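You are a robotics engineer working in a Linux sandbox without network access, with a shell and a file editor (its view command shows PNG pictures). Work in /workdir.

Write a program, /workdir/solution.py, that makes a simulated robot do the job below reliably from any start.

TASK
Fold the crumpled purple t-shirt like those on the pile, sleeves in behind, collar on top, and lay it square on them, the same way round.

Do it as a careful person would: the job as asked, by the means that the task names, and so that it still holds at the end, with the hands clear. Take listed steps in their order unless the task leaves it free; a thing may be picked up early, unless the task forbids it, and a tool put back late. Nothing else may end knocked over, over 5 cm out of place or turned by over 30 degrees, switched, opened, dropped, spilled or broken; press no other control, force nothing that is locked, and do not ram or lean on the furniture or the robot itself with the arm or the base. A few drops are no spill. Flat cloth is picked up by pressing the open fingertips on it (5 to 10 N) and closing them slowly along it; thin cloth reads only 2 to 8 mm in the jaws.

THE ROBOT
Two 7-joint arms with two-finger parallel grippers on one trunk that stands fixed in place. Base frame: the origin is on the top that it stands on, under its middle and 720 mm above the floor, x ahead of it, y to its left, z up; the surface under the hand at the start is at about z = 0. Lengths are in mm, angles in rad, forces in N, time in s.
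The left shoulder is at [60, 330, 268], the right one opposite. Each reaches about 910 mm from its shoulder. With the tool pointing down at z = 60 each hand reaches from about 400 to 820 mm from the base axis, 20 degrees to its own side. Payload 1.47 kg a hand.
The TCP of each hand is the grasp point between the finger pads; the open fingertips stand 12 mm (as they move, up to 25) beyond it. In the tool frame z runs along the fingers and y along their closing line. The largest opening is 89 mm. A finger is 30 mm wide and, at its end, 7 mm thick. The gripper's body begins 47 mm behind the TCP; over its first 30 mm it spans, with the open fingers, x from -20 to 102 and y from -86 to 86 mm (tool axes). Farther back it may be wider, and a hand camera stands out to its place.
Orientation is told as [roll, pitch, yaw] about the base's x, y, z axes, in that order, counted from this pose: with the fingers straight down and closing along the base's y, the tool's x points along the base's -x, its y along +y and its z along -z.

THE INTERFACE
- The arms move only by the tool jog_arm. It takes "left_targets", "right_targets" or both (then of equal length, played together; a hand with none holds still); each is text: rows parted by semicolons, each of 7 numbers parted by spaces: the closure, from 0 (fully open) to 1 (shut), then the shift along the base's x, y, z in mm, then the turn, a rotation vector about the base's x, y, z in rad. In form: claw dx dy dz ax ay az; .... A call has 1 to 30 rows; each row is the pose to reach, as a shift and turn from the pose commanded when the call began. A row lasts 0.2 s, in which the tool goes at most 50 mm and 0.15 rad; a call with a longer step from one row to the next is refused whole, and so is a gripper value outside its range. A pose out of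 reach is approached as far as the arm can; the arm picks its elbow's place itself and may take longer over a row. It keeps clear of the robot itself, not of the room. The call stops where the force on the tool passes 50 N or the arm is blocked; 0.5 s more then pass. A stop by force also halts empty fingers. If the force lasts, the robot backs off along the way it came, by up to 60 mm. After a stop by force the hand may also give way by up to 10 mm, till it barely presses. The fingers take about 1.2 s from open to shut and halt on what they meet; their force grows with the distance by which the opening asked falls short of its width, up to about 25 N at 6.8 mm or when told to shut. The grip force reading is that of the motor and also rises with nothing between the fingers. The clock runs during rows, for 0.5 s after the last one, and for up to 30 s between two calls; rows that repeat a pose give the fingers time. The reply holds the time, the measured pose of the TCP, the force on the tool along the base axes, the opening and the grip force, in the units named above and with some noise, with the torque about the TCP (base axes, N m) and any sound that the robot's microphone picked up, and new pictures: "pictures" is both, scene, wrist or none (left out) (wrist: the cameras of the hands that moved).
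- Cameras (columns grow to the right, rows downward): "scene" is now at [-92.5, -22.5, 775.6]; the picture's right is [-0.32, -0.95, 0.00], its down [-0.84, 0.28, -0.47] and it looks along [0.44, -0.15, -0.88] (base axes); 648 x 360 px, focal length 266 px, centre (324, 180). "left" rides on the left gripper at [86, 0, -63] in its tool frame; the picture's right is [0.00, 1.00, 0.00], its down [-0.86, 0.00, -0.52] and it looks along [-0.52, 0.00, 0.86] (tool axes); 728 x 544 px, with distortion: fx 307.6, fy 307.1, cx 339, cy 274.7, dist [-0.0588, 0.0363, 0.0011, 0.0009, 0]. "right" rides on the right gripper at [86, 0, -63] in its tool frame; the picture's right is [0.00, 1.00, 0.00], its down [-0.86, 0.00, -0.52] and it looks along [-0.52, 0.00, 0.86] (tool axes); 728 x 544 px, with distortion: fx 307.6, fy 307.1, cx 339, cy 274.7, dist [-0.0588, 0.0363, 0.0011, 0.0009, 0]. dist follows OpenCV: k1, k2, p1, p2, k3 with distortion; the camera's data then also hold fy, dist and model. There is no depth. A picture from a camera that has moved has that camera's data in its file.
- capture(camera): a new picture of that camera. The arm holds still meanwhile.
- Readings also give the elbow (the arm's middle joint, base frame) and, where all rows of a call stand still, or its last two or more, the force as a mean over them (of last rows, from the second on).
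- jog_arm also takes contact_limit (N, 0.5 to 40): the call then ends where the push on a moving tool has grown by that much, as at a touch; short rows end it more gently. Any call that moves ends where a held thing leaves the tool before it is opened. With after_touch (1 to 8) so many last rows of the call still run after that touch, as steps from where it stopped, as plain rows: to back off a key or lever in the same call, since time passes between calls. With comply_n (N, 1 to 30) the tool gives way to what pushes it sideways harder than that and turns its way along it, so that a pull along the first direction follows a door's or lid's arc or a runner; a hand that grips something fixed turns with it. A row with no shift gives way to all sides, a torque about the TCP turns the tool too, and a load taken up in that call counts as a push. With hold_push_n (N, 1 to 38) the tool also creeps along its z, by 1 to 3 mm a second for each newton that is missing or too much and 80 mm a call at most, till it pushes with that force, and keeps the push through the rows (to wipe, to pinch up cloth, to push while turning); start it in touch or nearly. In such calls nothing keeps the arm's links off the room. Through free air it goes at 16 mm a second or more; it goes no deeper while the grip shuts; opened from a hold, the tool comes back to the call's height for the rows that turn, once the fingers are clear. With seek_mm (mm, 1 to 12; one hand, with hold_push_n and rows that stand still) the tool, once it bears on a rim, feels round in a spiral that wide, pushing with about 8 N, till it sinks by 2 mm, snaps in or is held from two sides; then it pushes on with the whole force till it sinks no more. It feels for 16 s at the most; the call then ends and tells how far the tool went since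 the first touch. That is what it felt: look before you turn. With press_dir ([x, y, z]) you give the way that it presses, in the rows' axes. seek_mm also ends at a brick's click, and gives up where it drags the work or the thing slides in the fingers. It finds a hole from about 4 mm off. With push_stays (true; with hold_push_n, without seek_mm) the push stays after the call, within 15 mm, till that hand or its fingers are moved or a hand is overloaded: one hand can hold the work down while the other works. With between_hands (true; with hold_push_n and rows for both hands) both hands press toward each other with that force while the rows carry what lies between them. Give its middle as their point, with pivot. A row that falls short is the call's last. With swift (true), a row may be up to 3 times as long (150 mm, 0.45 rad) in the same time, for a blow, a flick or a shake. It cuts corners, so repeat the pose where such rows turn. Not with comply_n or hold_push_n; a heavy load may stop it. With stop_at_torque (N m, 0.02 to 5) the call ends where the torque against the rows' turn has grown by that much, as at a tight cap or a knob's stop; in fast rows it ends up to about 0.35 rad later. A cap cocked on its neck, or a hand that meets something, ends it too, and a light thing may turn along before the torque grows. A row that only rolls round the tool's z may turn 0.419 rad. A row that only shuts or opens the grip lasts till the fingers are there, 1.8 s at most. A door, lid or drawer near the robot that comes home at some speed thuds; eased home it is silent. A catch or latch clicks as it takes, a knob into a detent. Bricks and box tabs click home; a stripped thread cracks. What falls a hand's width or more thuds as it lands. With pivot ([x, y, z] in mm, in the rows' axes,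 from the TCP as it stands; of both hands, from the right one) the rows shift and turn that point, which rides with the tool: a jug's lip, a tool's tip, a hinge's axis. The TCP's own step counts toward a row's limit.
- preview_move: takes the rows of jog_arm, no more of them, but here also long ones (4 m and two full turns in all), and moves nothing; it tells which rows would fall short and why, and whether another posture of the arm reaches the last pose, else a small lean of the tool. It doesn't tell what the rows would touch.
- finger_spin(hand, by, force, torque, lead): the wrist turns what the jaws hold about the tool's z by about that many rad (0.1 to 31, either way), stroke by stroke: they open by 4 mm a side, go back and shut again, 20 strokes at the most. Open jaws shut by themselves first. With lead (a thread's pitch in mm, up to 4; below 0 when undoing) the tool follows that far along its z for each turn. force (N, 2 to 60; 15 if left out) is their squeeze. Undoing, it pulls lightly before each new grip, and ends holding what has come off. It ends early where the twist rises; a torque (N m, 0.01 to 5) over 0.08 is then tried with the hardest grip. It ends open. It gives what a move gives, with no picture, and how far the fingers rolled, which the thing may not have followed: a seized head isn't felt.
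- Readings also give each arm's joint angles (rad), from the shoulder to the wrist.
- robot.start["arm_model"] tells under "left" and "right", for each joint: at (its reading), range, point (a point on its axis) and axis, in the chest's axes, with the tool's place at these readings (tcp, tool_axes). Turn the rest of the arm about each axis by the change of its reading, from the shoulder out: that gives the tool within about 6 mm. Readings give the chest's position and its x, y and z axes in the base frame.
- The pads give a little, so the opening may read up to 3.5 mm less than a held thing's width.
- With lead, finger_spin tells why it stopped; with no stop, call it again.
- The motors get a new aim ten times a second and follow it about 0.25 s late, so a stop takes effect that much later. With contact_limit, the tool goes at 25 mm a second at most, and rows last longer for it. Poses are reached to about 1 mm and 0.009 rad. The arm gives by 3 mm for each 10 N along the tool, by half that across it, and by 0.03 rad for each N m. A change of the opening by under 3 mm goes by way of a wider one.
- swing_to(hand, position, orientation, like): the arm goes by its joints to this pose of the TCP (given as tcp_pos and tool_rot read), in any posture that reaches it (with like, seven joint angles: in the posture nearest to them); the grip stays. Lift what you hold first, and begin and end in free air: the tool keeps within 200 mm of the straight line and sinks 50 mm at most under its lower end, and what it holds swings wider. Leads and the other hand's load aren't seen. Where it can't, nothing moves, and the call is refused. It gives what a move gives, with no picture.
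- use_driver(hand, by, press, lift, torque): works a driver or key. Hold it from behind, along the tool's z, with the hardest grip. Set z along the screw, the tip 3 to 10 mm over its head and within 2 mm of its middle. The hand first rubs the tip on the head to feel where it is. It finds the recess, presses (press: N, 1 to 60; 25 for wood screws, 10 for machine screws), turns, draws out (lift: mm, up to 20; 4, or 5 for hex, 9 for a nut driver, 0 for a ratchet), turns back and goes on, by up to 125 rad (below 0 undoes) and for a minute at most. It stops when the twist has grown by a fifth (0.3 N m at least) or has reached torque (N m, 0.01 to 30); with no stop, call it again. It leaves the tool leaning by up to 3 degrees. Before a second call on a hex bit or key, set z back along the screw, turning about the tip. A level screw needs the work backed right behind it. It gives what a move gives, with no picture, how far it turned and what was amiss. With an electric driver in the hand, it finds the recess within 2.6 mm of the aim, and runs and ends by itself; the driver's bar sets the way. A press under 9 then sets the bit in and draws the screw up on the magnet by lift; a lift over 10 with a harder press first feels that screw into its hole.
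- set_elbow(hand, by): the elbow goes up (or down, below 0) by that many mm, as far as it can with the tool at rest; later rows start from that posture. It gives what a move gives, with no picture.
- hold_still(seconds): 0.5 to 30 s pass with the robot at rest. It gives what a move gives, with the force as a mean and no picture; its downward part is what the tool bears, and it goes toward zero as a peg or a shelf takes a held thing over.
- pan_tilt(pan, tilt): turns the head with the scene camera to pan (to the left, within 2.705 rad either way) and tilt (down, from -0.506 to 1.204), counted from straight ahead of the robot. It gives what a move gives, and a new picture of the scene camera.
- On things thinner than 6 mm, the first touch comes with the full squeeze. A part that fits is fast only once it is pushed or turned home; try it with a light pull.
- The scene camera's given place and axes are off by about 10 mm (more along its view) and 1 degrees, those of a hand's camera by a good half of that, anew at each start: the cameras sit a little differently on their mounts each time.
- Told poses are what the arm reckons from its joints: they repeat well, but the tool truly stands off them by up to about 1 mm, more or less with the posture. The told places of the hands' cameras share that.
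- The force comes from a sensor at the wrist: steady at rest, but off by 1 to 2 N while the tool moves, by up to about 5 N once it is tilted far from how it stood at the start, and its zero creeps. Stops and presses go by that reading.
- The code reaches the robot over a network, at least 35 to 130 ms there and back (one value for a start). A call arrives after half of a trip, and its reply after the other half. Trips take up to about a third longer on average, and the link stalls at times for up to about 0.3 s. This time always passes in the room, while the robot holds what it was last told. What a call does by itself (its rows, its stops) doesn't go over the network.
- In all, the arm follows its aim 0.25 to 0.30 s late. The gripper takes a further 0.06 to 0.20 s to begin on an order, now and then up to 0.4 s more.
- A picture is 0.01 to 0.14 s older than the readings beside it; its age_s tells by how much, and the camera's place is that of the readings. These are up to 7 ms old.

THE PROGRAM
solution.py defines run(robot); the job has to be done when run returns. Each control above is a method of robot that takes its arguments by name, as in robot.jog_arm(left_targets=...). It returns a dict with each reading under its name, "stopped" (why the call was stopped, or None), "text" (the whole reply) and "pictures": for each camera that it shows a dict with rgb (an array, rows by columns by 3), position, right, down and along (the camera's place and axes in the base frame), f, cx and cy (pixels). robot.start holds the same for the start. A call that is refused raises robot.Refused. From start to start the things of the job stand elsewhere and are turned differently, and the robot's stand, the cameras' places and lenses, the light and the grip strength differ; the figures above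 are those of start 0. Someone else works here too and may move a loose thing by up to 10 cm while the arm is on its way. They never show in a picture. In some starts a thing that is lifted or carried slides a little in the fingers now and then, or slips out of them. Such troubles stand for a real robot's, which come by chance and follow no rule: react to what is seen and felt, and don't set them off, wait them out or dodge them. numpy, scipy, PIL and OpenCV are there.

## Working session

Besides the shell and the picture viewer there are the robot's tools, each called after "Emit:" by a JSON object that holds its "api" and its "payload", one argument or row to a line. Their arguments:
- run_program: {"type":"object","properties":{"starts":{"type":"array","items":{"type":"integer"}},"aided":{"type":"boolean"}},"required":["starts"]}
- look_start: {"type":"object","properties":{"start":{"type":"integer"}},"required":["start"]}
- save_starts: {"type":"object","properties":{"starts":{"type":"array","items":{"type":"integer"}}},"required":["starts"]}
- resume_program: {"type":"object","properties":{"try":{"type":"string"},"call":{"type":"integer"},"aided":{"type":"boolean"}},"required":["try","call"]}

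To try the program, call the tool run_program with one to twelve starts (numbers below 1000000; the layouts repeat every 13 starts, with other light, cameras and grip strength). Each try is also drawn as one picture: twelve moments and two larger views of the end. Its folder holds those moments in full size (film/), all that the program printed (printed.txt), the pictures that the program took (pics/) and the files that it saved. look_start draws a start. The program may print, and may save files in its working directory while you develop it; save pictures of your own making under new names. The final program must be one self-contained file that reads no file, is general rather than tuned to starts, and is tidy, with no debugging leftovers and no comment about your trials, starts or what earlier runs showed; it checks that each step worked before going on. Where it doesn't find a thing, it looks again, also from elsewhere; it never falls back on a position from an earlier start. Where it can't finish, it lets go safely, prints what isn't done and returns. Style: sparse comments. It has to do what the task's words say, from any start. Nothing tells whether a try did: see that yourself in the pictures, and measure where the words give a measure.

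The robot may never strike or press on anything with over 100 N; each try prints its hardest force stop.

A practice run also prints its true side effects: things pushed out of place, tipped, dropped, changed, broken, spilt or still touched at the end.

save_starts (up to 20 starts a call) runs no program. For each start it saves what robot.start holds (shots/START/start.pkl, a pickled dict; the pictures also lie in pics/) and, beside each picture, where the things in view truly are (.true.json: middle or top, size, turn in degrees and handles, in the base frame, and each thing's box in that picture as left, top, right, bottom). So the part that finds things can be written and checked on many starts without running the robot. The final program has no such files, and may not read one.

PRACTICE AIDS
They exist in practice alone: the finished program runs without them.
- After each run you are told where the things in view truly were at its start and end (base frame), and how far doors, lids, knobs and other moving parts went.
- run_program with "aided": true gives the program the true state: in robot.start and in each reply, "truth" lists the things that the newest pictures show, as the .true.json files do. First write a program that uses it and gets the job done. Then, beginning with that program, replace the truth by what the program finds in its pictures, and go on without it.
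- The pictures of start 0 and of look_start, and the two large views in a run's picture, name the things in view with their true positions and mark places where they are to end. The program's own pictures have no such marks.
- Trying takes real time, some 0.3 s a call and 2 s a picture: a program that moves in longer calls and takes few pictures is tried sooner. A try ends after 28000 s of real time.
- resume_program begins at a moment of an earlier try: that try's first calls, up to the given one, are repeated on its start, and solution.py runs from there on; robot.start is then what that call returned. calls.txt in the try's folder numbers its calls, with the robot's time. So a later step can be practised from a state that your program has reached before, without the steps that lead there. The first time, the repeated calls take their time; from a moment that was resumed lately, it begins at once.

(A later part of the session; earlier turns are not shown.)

View /workdir/v/a.png

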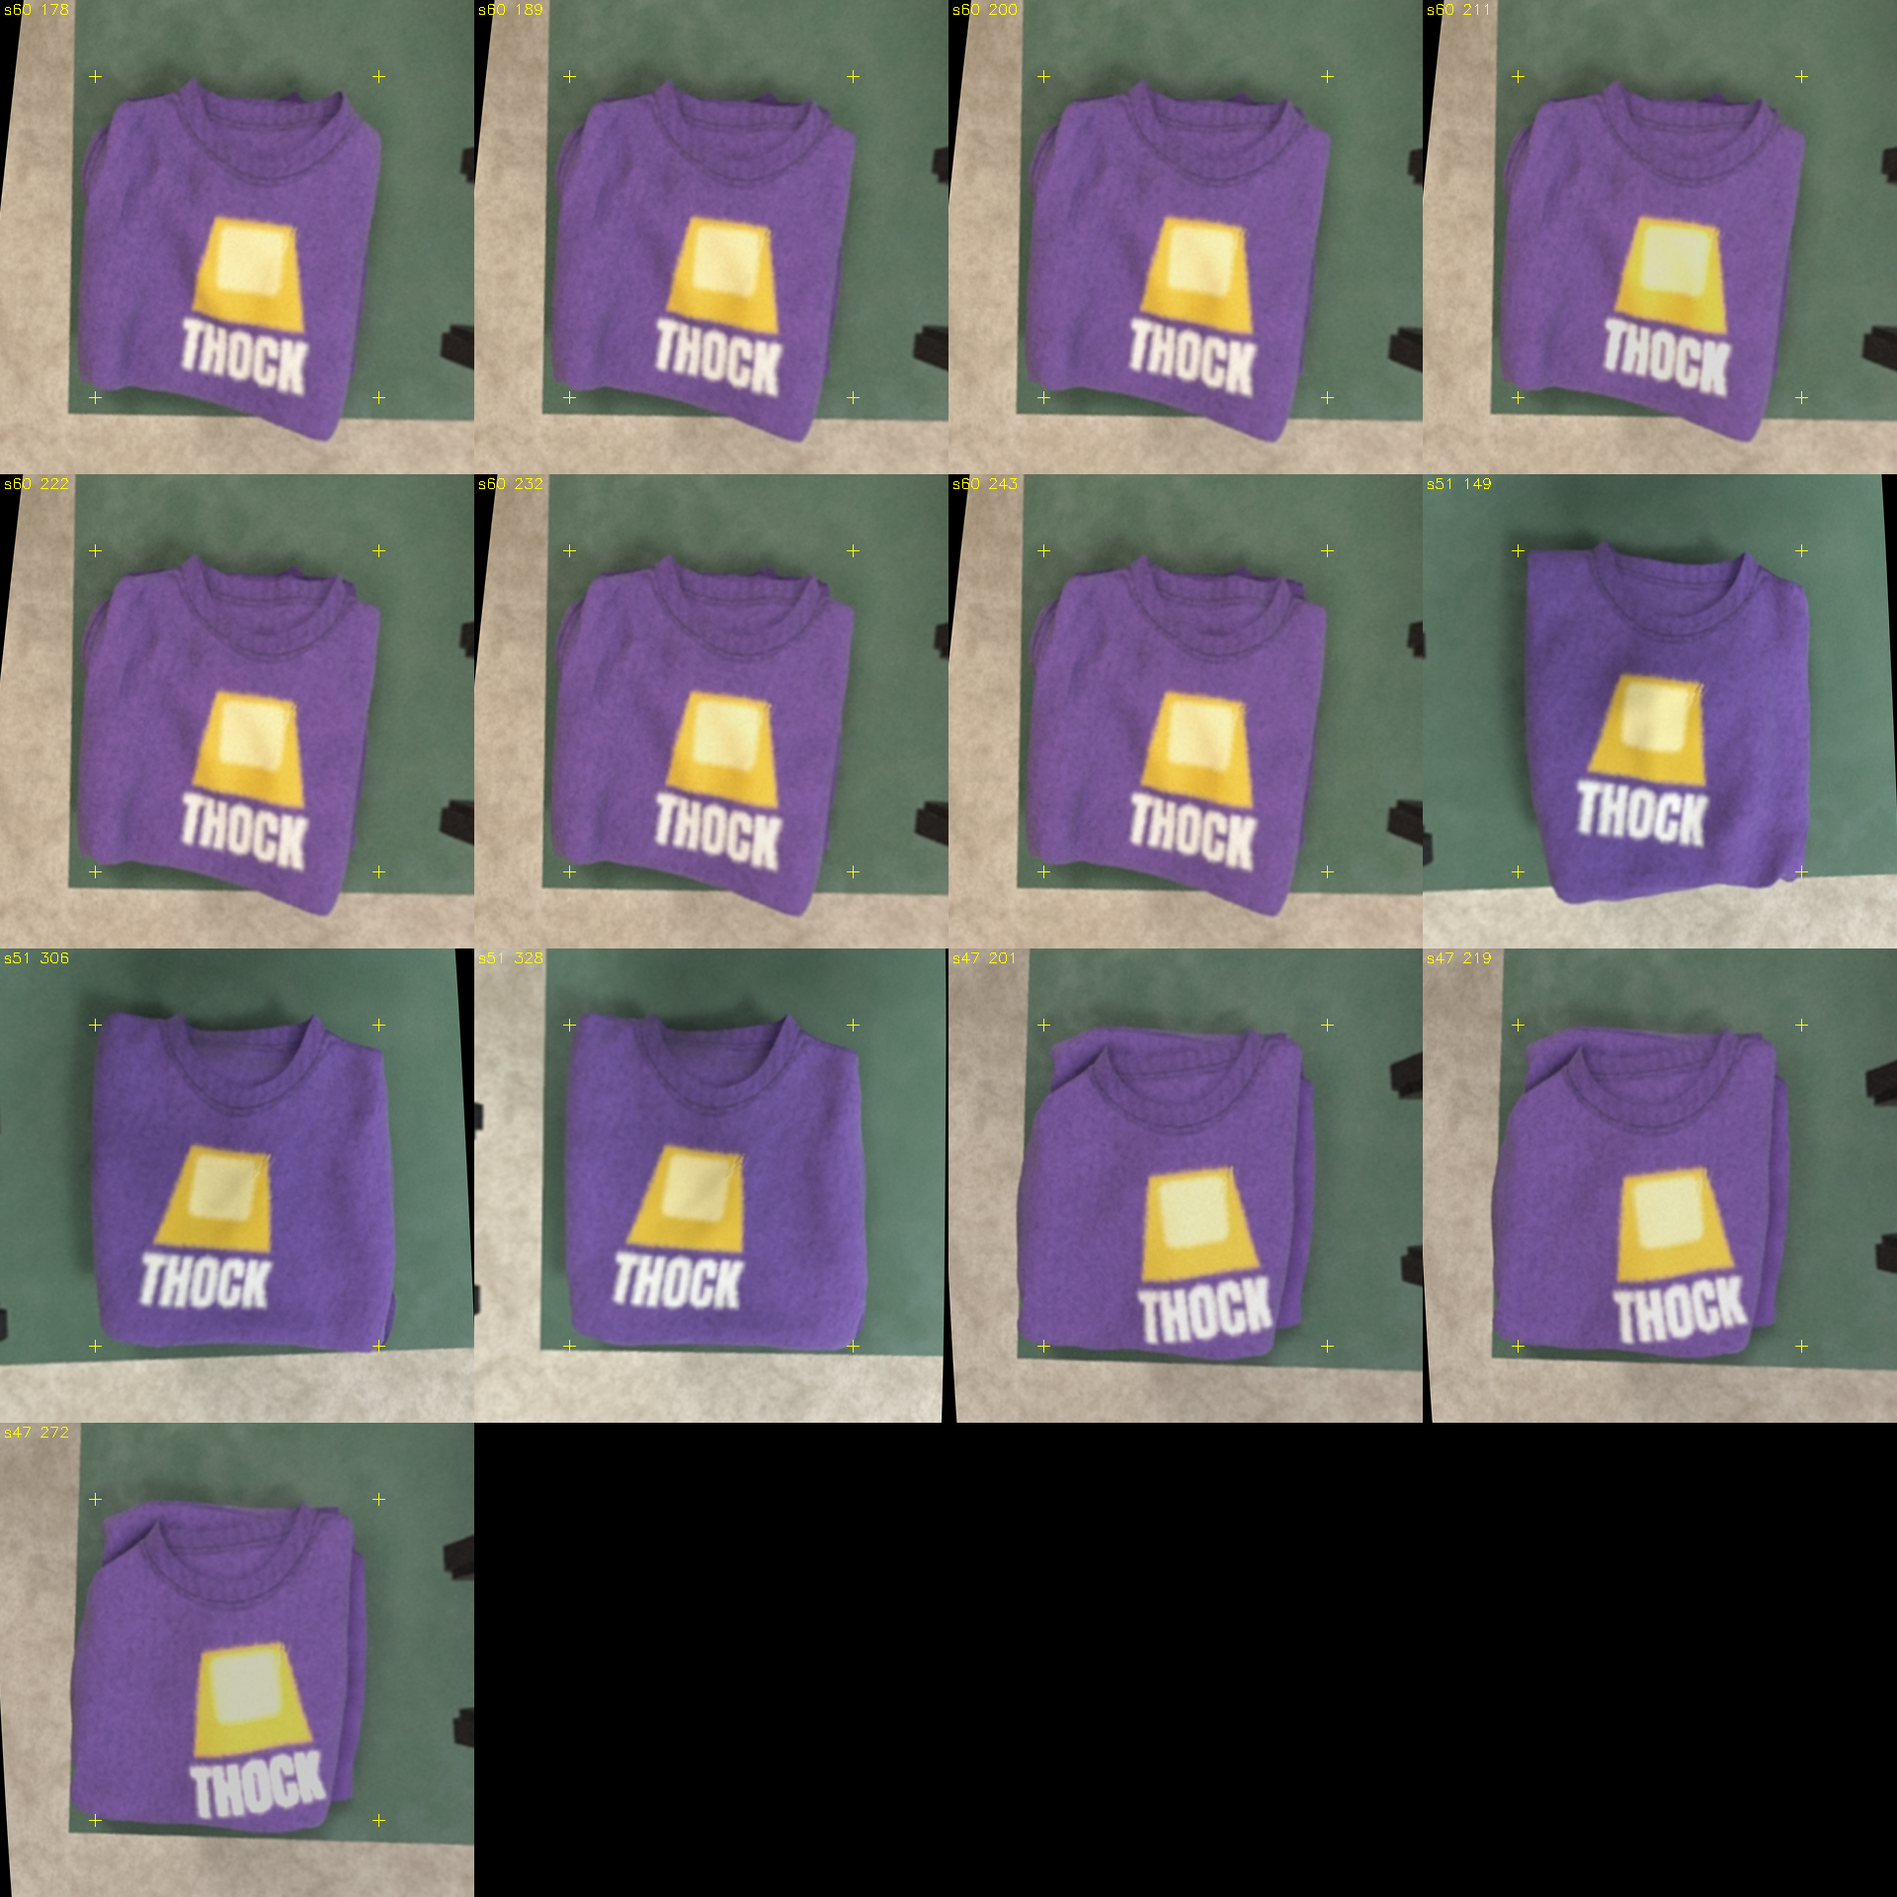

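```bash
cd /workdir && sh build.sh && wc -l src/*.py && cat src/a_arm.py src/b_see.py
```

```text
  289 src/a_arm.py
  373 src/b_see.py
  211 src/c_plan.py
  504 src/d_job.py
   33 src/p1.py
   72 src/z_dbg.py
 1482 total
"""Spreads a crumpled t-shirt, folds it in half, then folds its sides under while laying it on the pile."""
import itertools

import cv2
import numpy as np
from scipy.optimize import least_squares
from scipy.spatial.transform import Rotation

HANDS = ('left', 'right')
LEFT, RIGHT = 0, 1
BOTH = (LEFT, RIGHT)
SIDES = np.array([1.0, -1.0])
SHOULDERS = np.array([[60.0, 330, 268], [60, -330, 268]])
TIP, WRIST, WRIST_OFFSET, UPPER_ARM, FOREARM = 25, 272, 76, 297.7, 351.2
RADII = np.array([65, 65, 60, 70, 55, 55, 60, 50, 48, 40, 40, 32, 25])

# A hand's state: fingertip x, y, z, the bearing of its camera, and the lean (x, y) of its fingers.
ASIDE = np.array([[340, y, 330, 0, 0, 0] for y in (430, -430)], float)


class Failed(Exception):
    pass


def dot(a, b):
    return np.einsum('...i,...i', a, b)


def norm(a):
    return np.sqrt(dot(a, a))


def unit(a):
    return a / np.maximum(norm(a), 1e-9)[..., None]


def perp(a):
    return a[..., ::-1] * [-1, 1]


def heading(angle):
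    return np.stack([np.cos(angle), np.sin(angle)], -1)


def bearing(a):
    return np.arctan2(a[..., 1], a[..., 0])


def wrap(angle):
    return (angle + np.pi) % (2 * np.pi) - np.pi


def join(*parts):
    """Stacks arrays side by side along their last axis, broadcasting the others."""
    parts = [np.atleast_1d(p) for p in parts]
    shape = np.broadcast_shapes(*(p.shape[:-1] for p in parts))
    return np.concatenate([np.broadcast_to(p, shape + p.shape[-1:]) for p in parts], -1, dtype=float)


def column(a):
    return np.asarray(a)[..., None]


def excess(value, easy, limit):
    """0 up to easy, 1 at the limit."""
    return np.maximum((value - easy) / (limit - easy), 0) ** 2


def turn_about(axis, a, b):
    return np.arctan2(dot(np.cross(a, b), axis), dot(a, b))


class Arm:
    """Elbow-up postures of one arm for an array of states; the fingers lean further where the reach needs it."""

    def __init__(self, hand, state):
        tip, lean = state[..., :3], state[..., 4:]
        shoulder = SHOULDERS[hand]
        out = unit((tip - shoulder)[..., :2])
        for i in range(7):
            angle = column(norm(lean))
            z = join(lean * np.sinc(angle / np.pi), -np.cos(angle))
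            wrist = tip - shoulder - WRIST * z
            u = join(-z[..., 2:] * out, column(dot(z[..., :2], out)))
            radius = dot(wrist[..., :2], out)
            if i < 6:
                more = np.maximum(norm(wrist - WRIST_OFFSET * u) - 585, 0) - np.maximum(220 - radius, 0)
                lean = lean + out * column(np.clip(more / 260, -0.3, 0.3))
        for _ in range(3):
            joint = wrist - WRIST_OFFSET * u
            reach, radial = norm(joint), unit(joint[..., :2])
            pitch = np.arctan2(norm(joint[..., :2]), joint[..., 2])
            upper, fore = (np.arccos(np.clip((a * a + reach ** 2 - b * b) / (2 * a * reach), -1, 1))
                           for a, b in ((UPPER_ARM, FOREARM), (FOREARM, UPPER_ARM)))
            upper, fore = pitch - upper, pitch + fore + 0.2225
            f = join(radial * column(np.sin(fore)), column(np.cos(fore)))
            u = unit(f - z * column(dot(f, z)))
        x = join(heading(state[..., 3]), 0)
        x = x - column(dot(x, z) / (1 - z[..., 2])) * (z - [0, 0, 1])
        y = np.cross(z, x)
        twist = turn_about(f, join(perp(radial), 0), np.cross(f, z))
        bend, roll = np.arccos(np.clip(dot(f, z), -1, 1)), turn_about(z, u, x)
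        sign = -SIDES[hand]
        self.joints = np.stack([sign * bearing(radial), upper - 0.1773, 0 * bend, fore - upper + 0.1773,
                                sign * twist, bend, sign * roll], -1)
        self.tcp, self.axes, self.extra_lean = tip - TIP * z, np.stack([x, y, z], -1), lean - state[..., 4:]
        elbow = UPPER_ARM * join(radial * column(np.sin(upper)), column(np.cos(upper)))
        self.balls = shoulder + np.stack(
            [0 * z - [0, 0, 150], 0 * z, elbow / 2, elbow, joint - 235 * f, joint - 120 * f, joint, wrist + 30 * z,
             wrist + 110 * z, wrist + 165 * z + 35 * y, wrist + 165 * z - 35 * y, wrist + 175 * z + 75 * x,
             wrist + 240 * z], -2)
        pole = (norm(self.balls[..., 3:, :2]) - RADII[3:]).min(-1) - 55
        self.strain = (excess(reach, 590, 635) + excess(radius, 215, 175) + excess(np.abs(roll), 2.4, 2.9)
                       + excess(bend, 0.55, 0.2) + excess(np.abs(twist), 1.2, 2.2) + 2 * excess(pole, 45, 5)
                       + excess(norm(self.extra_lean), 0, 2.0) + excess(norm((tip - shoulder)[..., :2]), 200, 155)
                       + excess(self.joints[..., 0], 1.2, 1.55))


def clash(left, right):
    gaps = [(norm(right.balls - left.balls[..., i:i + 1, :]) - RADII).min(-1) - r for i, r in enumerate(RADII)]
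    return excess(np.min(gaps, 0), 55, 8)


def axis_of(left, right):
    """Bearing from the right hand to the left, on the branch where the arms don't cross."""
    return wrap(bearing(left - right) - np.pi / 2) + np.pi / 2


def two(left, right, z, cameras):
    """States of both hands; cameras are counted from the line between them, and each leans away from the other arm."""
    axis, span, tips, states = axis_of(left, right), norm(left - right), (left, right), []
    inward = sum(np.cos(c) * side < -0.5 for c, side in zip(cameras, SIDES))
    apart = column(np.clip((240 + 40 * inward - span) / 450, 0, 0.3)) * heading(axis)
    for h, side in enumerate(SIDES):
        arm, own = (tips[i] - SHOULDERS[1 - h, :2] for i in (1 - h, h))
        aside = side * perp(unit(arm))
        dodge = (np.clip((190 - dot(own, aside)) / 400, 0, 0.3) * np.clip((norm(arm) - dot(own, unit(arm))) / 100, 0, 1)
                 * np.clip((z - 60) / 100, 0, 1))
        states.append(join(tips[h], column(z), column(axis + cameras[h]), -side * apart - column(dodge) * aside))
    return np.stack(states, -2)


def one(hand, at, z, camera, lean=(0, 0)):
    """States with one hand at work and the other aside."""
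    state = join(at, column(z), column(camera), lean)
    return np.stack([state if h == hand else np.broadcast_to(ASIDE[h], state.shape) for h in BOTH], -2)


def blend(a, b, t, hands):
    """States on the way from a to b; two hands turn together about their middle."""
    state = a + (b - a) * np.reshape(t, (-1,) + (1,) * max(a.ndim, b.ndim))
    if len(hands) == 2:
        ends = [(k[..., LEFT, :2], k[..., RIGHT, :2]) for k in np.broadcast_arrays(a, b)]
        axis, span = (np.multiply.outer(t, q - p) + p
                      for p, q in ([axis_of(*e) for e in ends], [norm(e[0] - e[1]) for e in ends]))
        half = column(span / 2) * heading(axis)
        state[..., :2] = state[..., :2].mean(-2, keepdims=True) + half[..., None, :] * SIDES[:, None]
    return state


def effort(hands, keys, relief=None, pinch=True):
    """How hard it is to pass through these states; above about 1 a limit is near."""
    keys = np.broadcast_arrays(*keys)
    path = [keys[0][None]]
    for a, b in zip(keys, keys[1:]):
        path.append(blend(a, b, np.linspace(0, 1, 4 if np.abs(a - b).max() > 330 else 2)[1:], hands))
    path = np.concatenate(path)
    arms = [Arm(h, path[..., h, :] if h in hands else path[..., h, :].reshape(-1, 6)[0]) for h in BOTH]
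    cost = clash(*arms)
    if len(hands) == 2:
        cost += excess(np.abs(axis_of(path[..., LEFT, :2], path[..., RIGHT, :2]) - np.pi / 2), 1.3, 1.9)
    for h in hands:
        arm, state = arms[h], path[..., h, :]
        cost += arm.strain + (state[..., 2] < 75) * excess(norm(arm.extra_lean), 0.1, 0.75)
        cost[1:] += 9 * (np.abs(np.diff(arm.joints[..., 6], axis=0)) > np.pi)
        if relief:
            body = arm.balls[..., 9:12, :]
            cost += excess((body[..., 2] - RADII[9:12] - relief(body)).min(-1), 18, -2)
            cost += excess(state[..., 2] - relief(state), -10, -35)
        if pinch:
            cost[0] += excess(np.abs(arm.axes[0, ..., 2, 1]), 0.03, 0.3)
    return cost.max(0) + 0.3 * cost.mean(0)


def swing_path(hand, a, b, n):
    """States from a to b, round the arm's own base."""
    def polar(s):
        d = s[:2] - SHOULDERS[hand, :2]
        return np.array([norm(d), bearing(d), s[2], wrap(s[3] - bearing(d)), s[4], s[5]])
    p = np.linspace(polar(a), polar(b), n + 1)
    return join(SHOULDERS[hand, :2] + p[:, :1] * heading(p[:, 1]), p[:, 2:3], p[:, 3:4] + p[:, 1:2], p[:, 4:])


class Body:
    """Moves the arms and keeps their newest readings."""
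    DOWN = np.diag([-1.0, 1, -1])

    def __init__(self, robot):
        self.robot, self.now = robot, robot.start
        self.claws = [float(np.clip(1 - self.read(h, 'finger_gap') / 89, 0, 1)) for h in BOTH]

    def read(self, hand, name):
        return np.asarray(self.now[f'{HANDS[hand]}_{name}'], float)

    def call(self, name, **arguments):
        try:
            reply = getattr(self.robot, name)(**arguments)
        except self.robot.Refused as refusal:
            raise Failed(f'{name} was refused: {refusal}')
        if 'left_tcp_pos' in reply:
            self.now = reply
        return reply

    def axes(self, hand):
        return Rotation.from_euler('xyz', self.read(hand, 'tool_rot')).as_matrix() @ self.DOWN

    def state(self):
        rows = []
        for h in BOTH:
            x, _, z = self.axes(h).T
            level = x + x[2] / (1 - z[2]) * (z - [0, 0, 1])
            rows.append([*(self.read(h, 'tcp_pos') + TIP * z), bearing(level),
                         *(unit(z[:2]) * np.arccos(np.clip(-z[2], -1, 1)))])
        return np.array(rows)

    def swing(self, hand, state):
        arm = Arm(hand, state)
        orientation = Rotation.from_matrix(arm.axes @ self.DOWN).as_euler('xyz')
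        try:
            reply = self.call('swing_to', hand=HANDS[hand], position=arm.tcp.tolist(),
                              orientation=orientation.tolist(), like=np.clip(arm.joints, -3, 3).tolist())
        except Failed:
            reply = self.glide((hand,), [np.array([state, state])], step=45)
        if reply['stopped']:
            raise Failed(f'a swing was stopped: {reply["stopped"]}')

    def travel(self, goal, detour=True):
        """Takes the empty hands to the goal through free air, one after the other."""
        now = self.state()
        left, right = (Arm(h, swing_path(h, now[h], goal[h], 10)[1:]) for h in BOTH)
        risks = [max(clash(left, Arm(RIGHT, r[RIGHT])).max(), clash(Arm(LEFT, l[LEFT]), right).max())
                 for l, r in ((goal, now), (now, goal))]
        if min(risks) > 0.6 and detour:
            self.travel(ASIDE, False)
            return self.travel(goal, False)
        for h in BOTH if risks[0] <= risks[1] else BOTH[::-1]:
            way = norm(goal[h, :3] - now[h, :3]) + 270 * norm(goal[h, 4:] - now[h, 4:])
            if way > 8 or abs(wrap(goal[h, 3] - now[h, 3])) > 0.05:
                for state in swing_path(h, now[h], goal[h], int(way / 330) + 1)[1:]:
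                    self.swing(h, state)

    def jog(self, hands, rows, **options):
        """Plays rows of (closure, tcp, axes) for each hand."""
        base = {h: (self.read(h, 'tcp_pos'), self.axes(h)) for h in hands}
        for first in range(0, len(rows[hands[0]]), 30):
            targets = {}
            for h in hands:
                part, (p0, r0) = rows[h][first:first + 30], base[h]
                targets[f'{HANDS[h]}_targets'] = ';'.join(
                    ' '.join(f'{v:.4f}' for v in (c, *(p - p0), *Rotation.from_matrix(r @ r0.T).as_rotvec()))
                    for c, p, r in part)
                self.claws[h], base[h] = part[-1][0], part[-1][1:]
            reply = self.call('jog_arm', **targets, **options)
            if reply['stopped']:
                raise Failed(f'a move was stopped: {reply["stopped"]}')
            if 'hold_push_n' not in options and any(norm(self.read(h, 'tcp_pos') - base[h][0]) > 20 for h in hands):
                raise Failed('a move fell short')
        return reply

    def glide(self, hands, keys, claw=None, step=32, rest=0, **options):
        """Moves the hands together through the given states."""
        last, rows = self.state(), {h: [] for h in hands}
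        last[:, 3] = keys[0][:, 3] + wrap(last[:, 3] - keys[0][:, 3])
        for key in keys:
            t = np.linspace(0, 1, 41)
            arms = [Arm(h, blend(last, key, t, hands)[:, h]) for h in hands]
            pace = np.max([np.maximum(norm(np.diff(a.tcp, axis=0)) / step,
                                      norm(np.diff(a.axes, axis=0).reshape(-1, 9)) / 0.16) for a in arms], 0)
            done = np.r_[0, np.cumsum(pace + 1e-6)]
            t = np.interp(np.linspace(0, done[-1], int(done[-1]) + 2)[1:], done, t)
            for h in hands:
                arm = Arm(h, blend(last, key, t, hands)[:, h])
                rows[h] += [(self.claws[h] if claw is None else claw, p, r) for p, r in zip(arm.tcp, arm.axes)]
            last = key
        return self.jog(hands, {h: rows[h] + rows[h][-1:] * rest for h in hands}, **options)

    def grip(self, hands, closures, **options):
        return self.jog(hands, {h: [(c, self.read(h, 'tcp_pos'), self.axes(h)) for c in closures] for h in hands},
                        **options)


RES, X0, Y0, NX, NY = 2.0, -200.0, -800.0, 600, 850
OTHER, PURPLE, GREEN, YELLOW, PALE, DARK = range(1, 7)
GRID = (np.dstack(np.meshgrid(np.arange(NX), np.arange(NY), indexing='ij')) * RES + [X0, Y0]).astype(np.float32)

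# The shirt's pattern: s runs across it, l toward the collar, from the middle of the neck points.
COLLAR = np.array([(8, -17), (22, -15), (34, -13), (45, -9), (51, -6), (56, -3), (62, -8), (68, -13), (78, -18)])
SHOULDER = np.array([(95, -25), (112, -33), (130, -40), (145, -46)])
SLEEVE = np.array([(170, -58), (200, -77), (228, -100), (255, -120), (243, -150), (228, -180)])
HALF_WIDTH, LENGTH, KEYCAP, LETTERS, WAIST = 174, 467, -143, -202, -237
PILE_HALF, PILE_TOP = np.array([106.0, 119]), 41


class Pose:
    """A shirt's place on the table, or an array of places."""

    def __init__(self, at, angle):
        self.at, self.angle = np.asarray(at, float), angle
        self.l = heading(angle)
        self.s = -perp(self.l)

    def __call__(self, s, l):
        return self.at + column(s) * self.s + column(l) * self.l

    def reversed(self):
        return Pose(self.at, self.angle + np.pi)

    def local(self, points):
        return (points - self.at) @ np.stack([self.s, self.l], 1)

    def shifted(self, s, l):
        return Pose(self(s, l), self.angle)


def project(pic, points):
    d = points - np.asarray(pic['position'], np.float32)
    x, y, z = (d @ np.asarray(pic[k], np.float32) for k in ('right', 'down', 'along'))
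    x, y = x / np.maximum(z, 1), y / np.maximum(z, 1)
    k1, k2, p1, p2, _ = pic.get('dist', [0] * 5)
    r2 = np.minimum(x * x + y * y, 9)
    q = 1 + k1 * r2 + k2 * r2 * r2
    u = pic['f'] * (x * q + 2 * p1 * x * y + p2 * (r2 + 2 * x * x)) + pic['cx']
< truncated lines 341-384 >
...tch(found[i][1], found[j][1], k=2)
        m, n = np.array([(a.queryIdx, a.trainIdx) for a, b in matches if a.distance < 0.7 * b.distance],
                        int).reshape(-1, 2).T
        rays = np.array([found[i][0][m], found[j][0][n]])
        rays = rays[:, (np.abs(misfit((shots[i][1], shots[j][1]), rays)) < 0.08) & (norm(rays[0] - rays[1]) > 0.05)]
        if rays.shape[1] > 10:
            pairs.append((i, j, rays[:, ::rays.shape[1] // 80 + 1]))
    usual = np.array([0.01, 0.01, 0.01, 4, 4, 10])

    def residuals(x, noise):
        pics = [remounted(pic, x.reshape(2, 6)[hand] * usual) for hand, pic in shots]
        r = np.concatenate([[0]] + [misfit((pics[i], pics[j]), rays) for i, j, rays in pairs]) / noise
        return np.r_[np.sign(r) * np.sqrt(np.log1p(r * r)), x]

    x = np.zeros(12)
    for noise in (0.012, 0.005, 0.002):
        x = least_squares(residuals, x, args=(noise,), max_nfev=15).x
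    return x.reshape(2, 6) * usual


def morph(mask, operation, mm):
    size = 2 * int(mm / RES) + 1
    kernel = cv2.getStructuringElement(cv2.MORPH_ELLIPSE, (size, size))
    return cv2.morphologyEx(mask.astype(np.uint8), operation, kernel) > 0


def depth_in(mask):
    """Distance to the mask's edge, negative outside."""
    inside, outside = (cv2.distanceTransform(m.astype(np.uint8), cv2.DIST_L2, 5) for m in (mask, ~mask))
    return RES * np.clip(inside - outside, -NY, NY)


def pieces(mask, least):
    """Connected parts of at least that area, the largest first."""
    _, labels, stats, _ = cv2.connectedComponentsWithStats(mask.astype(np.uint8))
    return [labels == i for i in np.argsort(-stats[:, 4]) if i and stats[i, 4] * RES ** 2 > least]


def sample(field, points):
    i = np.clip(np.rint((points[..., 0] - X0) / RES).astype(int), 0, NX - 1)
    j = np.clip(np.rint((points[..., 1] - Y0) / RES).astype(int), 0, NY - 1)
    return field[i, j]


def hull_mask(points):
    mask = np.zeros((NX, NY), np.uint8)
    corners = np.rint((points - [X0, Y0]) / RES).astype(np.int32)[:, ::-1]
    return cv2.fillConvexPoly(mask, cv2.convexHull(np.ascontiguousarray(corners)), 1) > 0


def box(pose, half):
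    return pose(half[0] * np.array([1, 1, -1, -1]), half[1] * np.array([1, -1, -1, 1]))


def patch(levels, widths):
    """Points (s, l) that cover a figure with these half widths at these rising values of l."""
    l = np.linspace(levels[0], levels[-1], 7)
    return np.outer(np.interp(l, levels, widths), np.linspace(-1, 1, 7)).reshape(-1, 1), np.repeat(l, 7)[:, None]


class View:
    """The colours of some pictures as seen from above, laid out on the level z; later ones fill gaps in the first."""

    def __init__(self, pics, z):
        self.z, self.eyes = z, [np.asarray(pic['position']) for pic in pics]
        self.kind, self.blind = np.zeros((NX, NY), np.uint8), np.ones((NX, NY), bool)
        for pic in pics:
            uv = project(pic, np.dstack([GRID, np.full((NX, NY), z, np.float32)]))
            kind = cv2.remap(colours(pic), uv, None, cv2.INTER_NEAREST)
            seen = ~morph((kind == 0) | morph(kind == DARK, cv2.MORPH_OPEN, 6), cv2.MORPH_DILATE, 4)
            self.kind, self.blind = np.where(self.blind & seen, kind, self.kind), self.blind & ~seen
        self.cloth = morph(self.kind == PURPLE, cv2.MORPH_OPEN, 2)
        printed = morph((self.kind == YELLOW) | (self.kind == PALE), cv2.MORPH_CLOSE, 8)
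        for part in pieces(self.cloth, 3000):
            self.cloth |= printed & hull_mask(GRID[part])
        self.cloth = morph(self.cloth, cv2.MORPH_CLOSE, 6)
        self.yellow = morph(morph(self.cloth & (self.kind == YELLOW), cv2.MORPH_OPEN, 2), cv2.MORPH_CLOSE, 30)
        self.white = self.cloth & (self.kind != PURPLE) & ~morph(self.yellow, cv2.MORPH_DILATE, 4)

    def single_out(self, pile, table):
        """Keeps only the shirt, and blanks what the pile covers and what lies beyond the table."""
        foot = box(pile, PILE_HALF + 14)
        tops = [eye[:2] + (foot - eye[:2]) * (eye[2] - self.z) / (eye[2] - PILE_TOP) for eye in self.eyes]
        covered = hull_mask(np.vstack([foot, *tops]))
        inside = depth_in(table)
        parts = pieces(morph(self.cloth & (inside > np.where(self.kind == PURPLE, -80, 10)), cv2.MORPH_OPEN, 2), 6000)
        shirt = max(parts, key=lambda part: (part & ~covered).sum(), default=covered) & ~covered
        self.cloth = np.any([shirt & False] + pieces(shirt, 2000), 0)
        self.cuts = pieces(morph(self.cloth, cv2.MORPH_DILATE, 8) & self.blind & table & ~covered, 160)
        self.blind = self.blind | covered | ~(table | self.cloth)
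        self.depth = depth_in(self.cloth)
        return self

    def field(self):
        return np.where(self.cloth, 1, np.where(self.blind, 0, -1)).astype(np.float32)

    def words(self):
        """The poses of the whole words on the cloth; the keycap lies toward the collar."""
        poses = []
        for part in pieces(morph(morph(self.white, cv2.MORPH_OPEN, 2), cv2.MORPH_CLOSE, 8), 2000):
            centre, size, angle = cv2.minAreaRect(GRID[part])
            for turn in range(4):
                pose = Pose(centre, np.radians(angle + 90 * turn))
                if (24 < size[turn % 2] < 62 and 80 < size[1 - turn % 2] < 160
                        and sample(self.yellow, pose(*patch((32, 46), (28, 28)))).mean() > 0.5):
                    poses.append(pose)
        return poses

    def keycaps(self):
        """The poses of the whole keycaps on the cloth; their lettering lies away from the collar."""
        poses, white = [], GRID[self.white]
        for key in (GRID[part].mean(0) for part in pieces(self.yellow, 3500)):
            letters = white[np.abs(norm(white - key) - 70) < 30]
            if len(letters) > 50:
                poses.append(Pose(key, bearing(key - letters.mean(0))))
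        return [pose for pose in poses if sample(self.cloth, pose.at)]


def outline(*parts):
    """Points, outward normals and weights along the right half's polylines and their mirror images."""
    rows = []
    for line, weight in parts:
        for a, b in zip(np.array(line[:-1], float), np.array(line[1:], float)):
            n = int(norm(b - a) / 12) + 1
            rows += [[*(a + (b - a) * (i + 0.5) / n), *perp(unit(b - a)), weight] for i in range(n)]
    return np.vstack([rows, np.array(rows) * [-1, 1, -1, 1, 1]])


def match(field, shape, guess, span, turn, slack):
    """The pose near the guess at which the shape lies best on the edges of the field, and how well."""
    pose = guess
    for step, slack, span, turn in ((8.0, 10, span, turn), (2.0, slack, 10, 0.07)):
        soft = cv2.GaussianBlur(field, (0, 0), 0.6 * slack / RES + 0.5)
        shifts = np.arange(-span, span + 0.1, step)
        places = pose.at + np.stack(np.meshgrid(shifts, shifts), -1).reshape(-1, 1, 2)
        best = -9
        for angle in pose.angle + np.arange(-turn, turn + 1e-6, step / 150):
            inside, outside = (Pose((0, 0), angle)(*(shape[:, :2] + k * (slack + 2) * shape[:, 2:4]).T) for k in (-1, 1))
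            score = (sample(soft, places + inside) - sample(soft, places + outside)) @ shape[:, 4] / shape[:, 4].sum() / 2
            if score.max() > best:
                best, found = score.max(), Pose(places[score.argmax(), 0], angle)
        pose = found
    return pose, best


def edge_line(points, half):
    """Slope, height and roughness of the line that bounds the points (s, l) from above, over s within half."""
    across = np.linspace(-half, half, 15)
    tops = np.array([points[np.abs(points[:, 0] - s) < 4, 1].max(initial=-999) for s in across])
    slope = np.median((tops[7:] - tops[:8]) / half)
    height = np.median(tops - slope * across)
    return slope, height, np.sort(np.abs(tops - slope * across - height))[-3]


def find_pile(view):
    """The pile's pose and the quality of the fit: a rectangle about a keycap."""
    shape = outline(([(0, 109), (75, 106)], 1), ([(103, 80), (97, -85)], 1), ([(70, -111), (0, -114)], 1))
    fits = [match(view.field(), shape, key.shifted(0, 28), 24, 0.3, 5) for key in view.keycaps()]
    return max(fits, key=lambda fit: fit[1], default=(None, 0))


def uncovered(view, points):
    """The share of these points at which no cloth lies."""
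    return ((sample(view.depth, points) < -4) & ~sample(view.blind, points)).mean(0)


def astray(view, points, cap, unseen):
    """How far these points are from the cloth's outline."""
    return np.where(sample(view.blind, points), unseen, np.minimum(np.abs(sample(view.depth, points)), cap))


def chords(view, least, most, step):
    """The middles and lengths of all lines from one point of the cloth's outline to another, within these lengths."""
    contours = cv2.findContours(view.cloth.T.astype(np.uint8), cv2.RETR_EXTERNAL, cv2.CHAIN_APPROX_NONE)[0]
    points = np.vstack(contours)[::step, 0] * RES + [X0, Y0]
    spans = norm(points[:, None] - points)
    a, b = (points[i] for i in np.nonzero((spans > least) & (spans < most)))
    return Pose((a + b) / 2, bearing(perp(a - b))), norm(a - b)


def cheapest(poses, costs, limit):
    if not len(costs) or costs.min() > limit:
        return None
    return Pose(poses.at[costs.argmin()], poses.angle[costs.argmin()])


def find_shoulders(view):
    """The pose of a shirt whose collar and shoulders lie open, unless it is folded in half; or None."""
    poses = chords(view, 100, 122, 2)[0].shifted(0, 3)
    collar, shoulder, sleeve = (
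        np.array([astray(view, poses(k * line[:, :1], line[:, 1:]), cap, unseen) for k in SIDES])
        for line, cap, unseen in ((COLLAR, 15, 7), (SHOULDER, 40, 12), (SLEEVE, 30, 15)))
    peaks = [[-0.5, 1, -0.5] @ sample(view.depth, poses(k * column([32, 56, 80]), -8)) for k in SIDES]
    costs = (np.sqrt((collar ** 2).mean((0, 1))) - 0.2 * np.min(peaks, 0, initial=11)
             + [0.15, 0.05] @ np.sort(shoulder.mean(1), 0) + 0.04 * sleeve.mean(1).min(0)
             + 10 * uncovered(view, poses(*patch((-150, -75), (120, 120)))))
    pose = cheapest(poses, costs, 5)
    strips = np.linspace(-130, 130, 7), column(np.linspace(-150, -290, 15))
    return pose if pose and (uncovered(view, pose(*strips)) == 0).sum() > 1 else None


def find_hem(view):
    """The pose of a shirt whose lower half lies open, or None."""
    poses, spans = chords(view, 295, 366, 4)
    across, hull = column(np.linspace(-0.9, 0.9, 11)), cv2.convexHull(GRID[view.cloth])
    hem = astray(view, poses(across * spans / 2, 8 * across ** 2 - 8), 30, 14).mean(0)
    sides = [astray(view, poses(k * spans / 2, column(np.linspace(20, 160, 6))), 30, 18).mean(0) for k in SIDES]
    beyond = np.max([dot(hull - poses(k * spans / 2, 0), unit(k * poses.s - poses.l)).max(0) for k in (1, 0, -1)], 0)
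    costs = (hem + [0.35, 0.15] @ np.sort(sides, 0) + np.abs(spans - 340) / 15 + np.maximum(beyond - 15, 0) / 3
             + 30 * uncovered(view, poses(*patch((25, 280), (135, 135)))))
    pose = cheapest(poses, costs, 12)
    return pose and pose.shifted(0, LENGTH - 6)


def find_face(view):
    """The pose of a shirt that lies face up and open about the waist, and the s of its two sides there, or None."""
    sides = outline(([(HALF_WIDTH, WAIST - LETTERS), (HALF_WIDTH, WAIST - LETTERS - 130)], 1))
    for word in view.words():
        fit, quality = match(view.field(), sides, word, 8, 0.14, 5)
        pose = Pose(word.at, fit.angle if quality > 0.5 else word.angle).shifted(0, -LETTERS)
        s, l = pose.local(GRID[view.cloth]).T
        band = s[(np.abs(l - WAIST + 15) < 10) & (np.abs(s) < 240)]
        edges = np.array([band.min(initial=0), band.max(initial=0)])
        print('face', quality, edges, uncovered(view, pose(*patch((-360, -130), (130, 130)))))
        if (np.abs(edges) > HALF_WIDTH - 28).all() and not uncovered(view, pose(*patch((-360, -130), (130, 130)))):
            return pose, np.clip(edges, -HALF_WIDTH, HALF_WIDTH)
    return None


def find_half(view):
    """The pose of a shirt that lies neatly folded in half, face up, and the l of its fold and of its top, or None."""
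    points = GRID[view.cloth]
    for key in view.keycaps():
        pose = key
        for _ in range(2):
            slope, depth, rough = edge_line(pose.reversed().local(points), 140)
            pose = Pose(key.at, pose.angle + np.arctan(slope))
        skew, fold = wrap(pose.angle - key.angle), KEYCAP - depth
        pose = pose.shifted(80 * skew, -KEYCAP)
        s, l = pose.local(points).T
        top, band = l[np.abs(s) < 110].max(), s[np.abs(l - fold - 25) < 8]
        print('half', fold, top, rough, skew, band.min(initial=0), band.max(initial=0), s.min(), s.max())
        if (rough < 11 and abs(skew) < 0.2 and 228 < top - fold < 265 and abs(top) < 19
                and min(band.max(initial=0), -band.min(initial=0)) > HALF_WIDTH - 30):
            return pose, fold, top
    return None


def find_packet(view, pile):
    """The cloth on and about the pile, and the pose of the rectangle round it."""
    parts = [part for part in pieces(view.cloth, 20000) if sample(part, box(pile, PILE_HALF / 2)).any()]
    if not parts:
        raise Failed('the pile was not seen')
    centre, _, angle = cv2.minAreaRect(GRID[parts[0]])
    return parts[0], Pose(centre, pile.angle + wrap(4 * (np.radians(angle) - pile.angle)) / 4)


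def untidiness(view, points, pile):
    """How far the cloth is from lying square on the pile, keycap in the middle; up to 1 is neat."""
    edges = []
    for turn in range(4):
        side = Pose(pile.at, pile.angle + turn * np.pi / 2)
        local = side.local(points)
        slope, height, _ = edge_line(local, 80)
        half = PILE_HALF[1 - turn % 2] + 2
        edges.append((abs(local[:, 1].max() - half) / 24, abs(slope) / 0.17,
                      (local[:, 1] - slope * local[:, 0] - height).max() / (15 if turn else 24)))
    keys = [max(norm(pile.local(key.at) - [0, -20]) / 22, abs(wrap(key.angle - pile.angle)) / 0.2)
            for key in view.keycaps()]
    print('inspect', pile.local(points).min(0), pile.local(points).max(0), np.round(edges, 2).tolist(), keys)
    size = np.abs(np.ptp(pile.local(points), axis=0) - 2 * PILE_HALF - 5).max() / 25
    return max(np.max(edges), size, min(keys, default=9))


def loose_ends(cloth, firm):
    """Places to pinch near the outline, if possible on firm ground; the thinnest and most outlying come first."""
    points, spots = GRID[cloth], GRID[cloth & firm if (cloth & firm).any() else cloth]
    ranked, ends = [], []
    for corner in cv2.convexHull(points)[:, 0]:
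        distances = norm(spots - corner)
        bulk = (norm(points - corner) < 45).sum() * RES ** 2 / 25
        ranked.append((bulk - norm(corner - points.mean(0)) + 2 * distances.min(),
                       spots[distances < max(34, distances.min() + 12)].mean(0).astype(float)))
    for _, spot in sorted(ranked, key=lambda entry: entry[0]):
        if all(norm(spot - other) > 60 for other in ends):
            ends.append(spot)
    return ends
```

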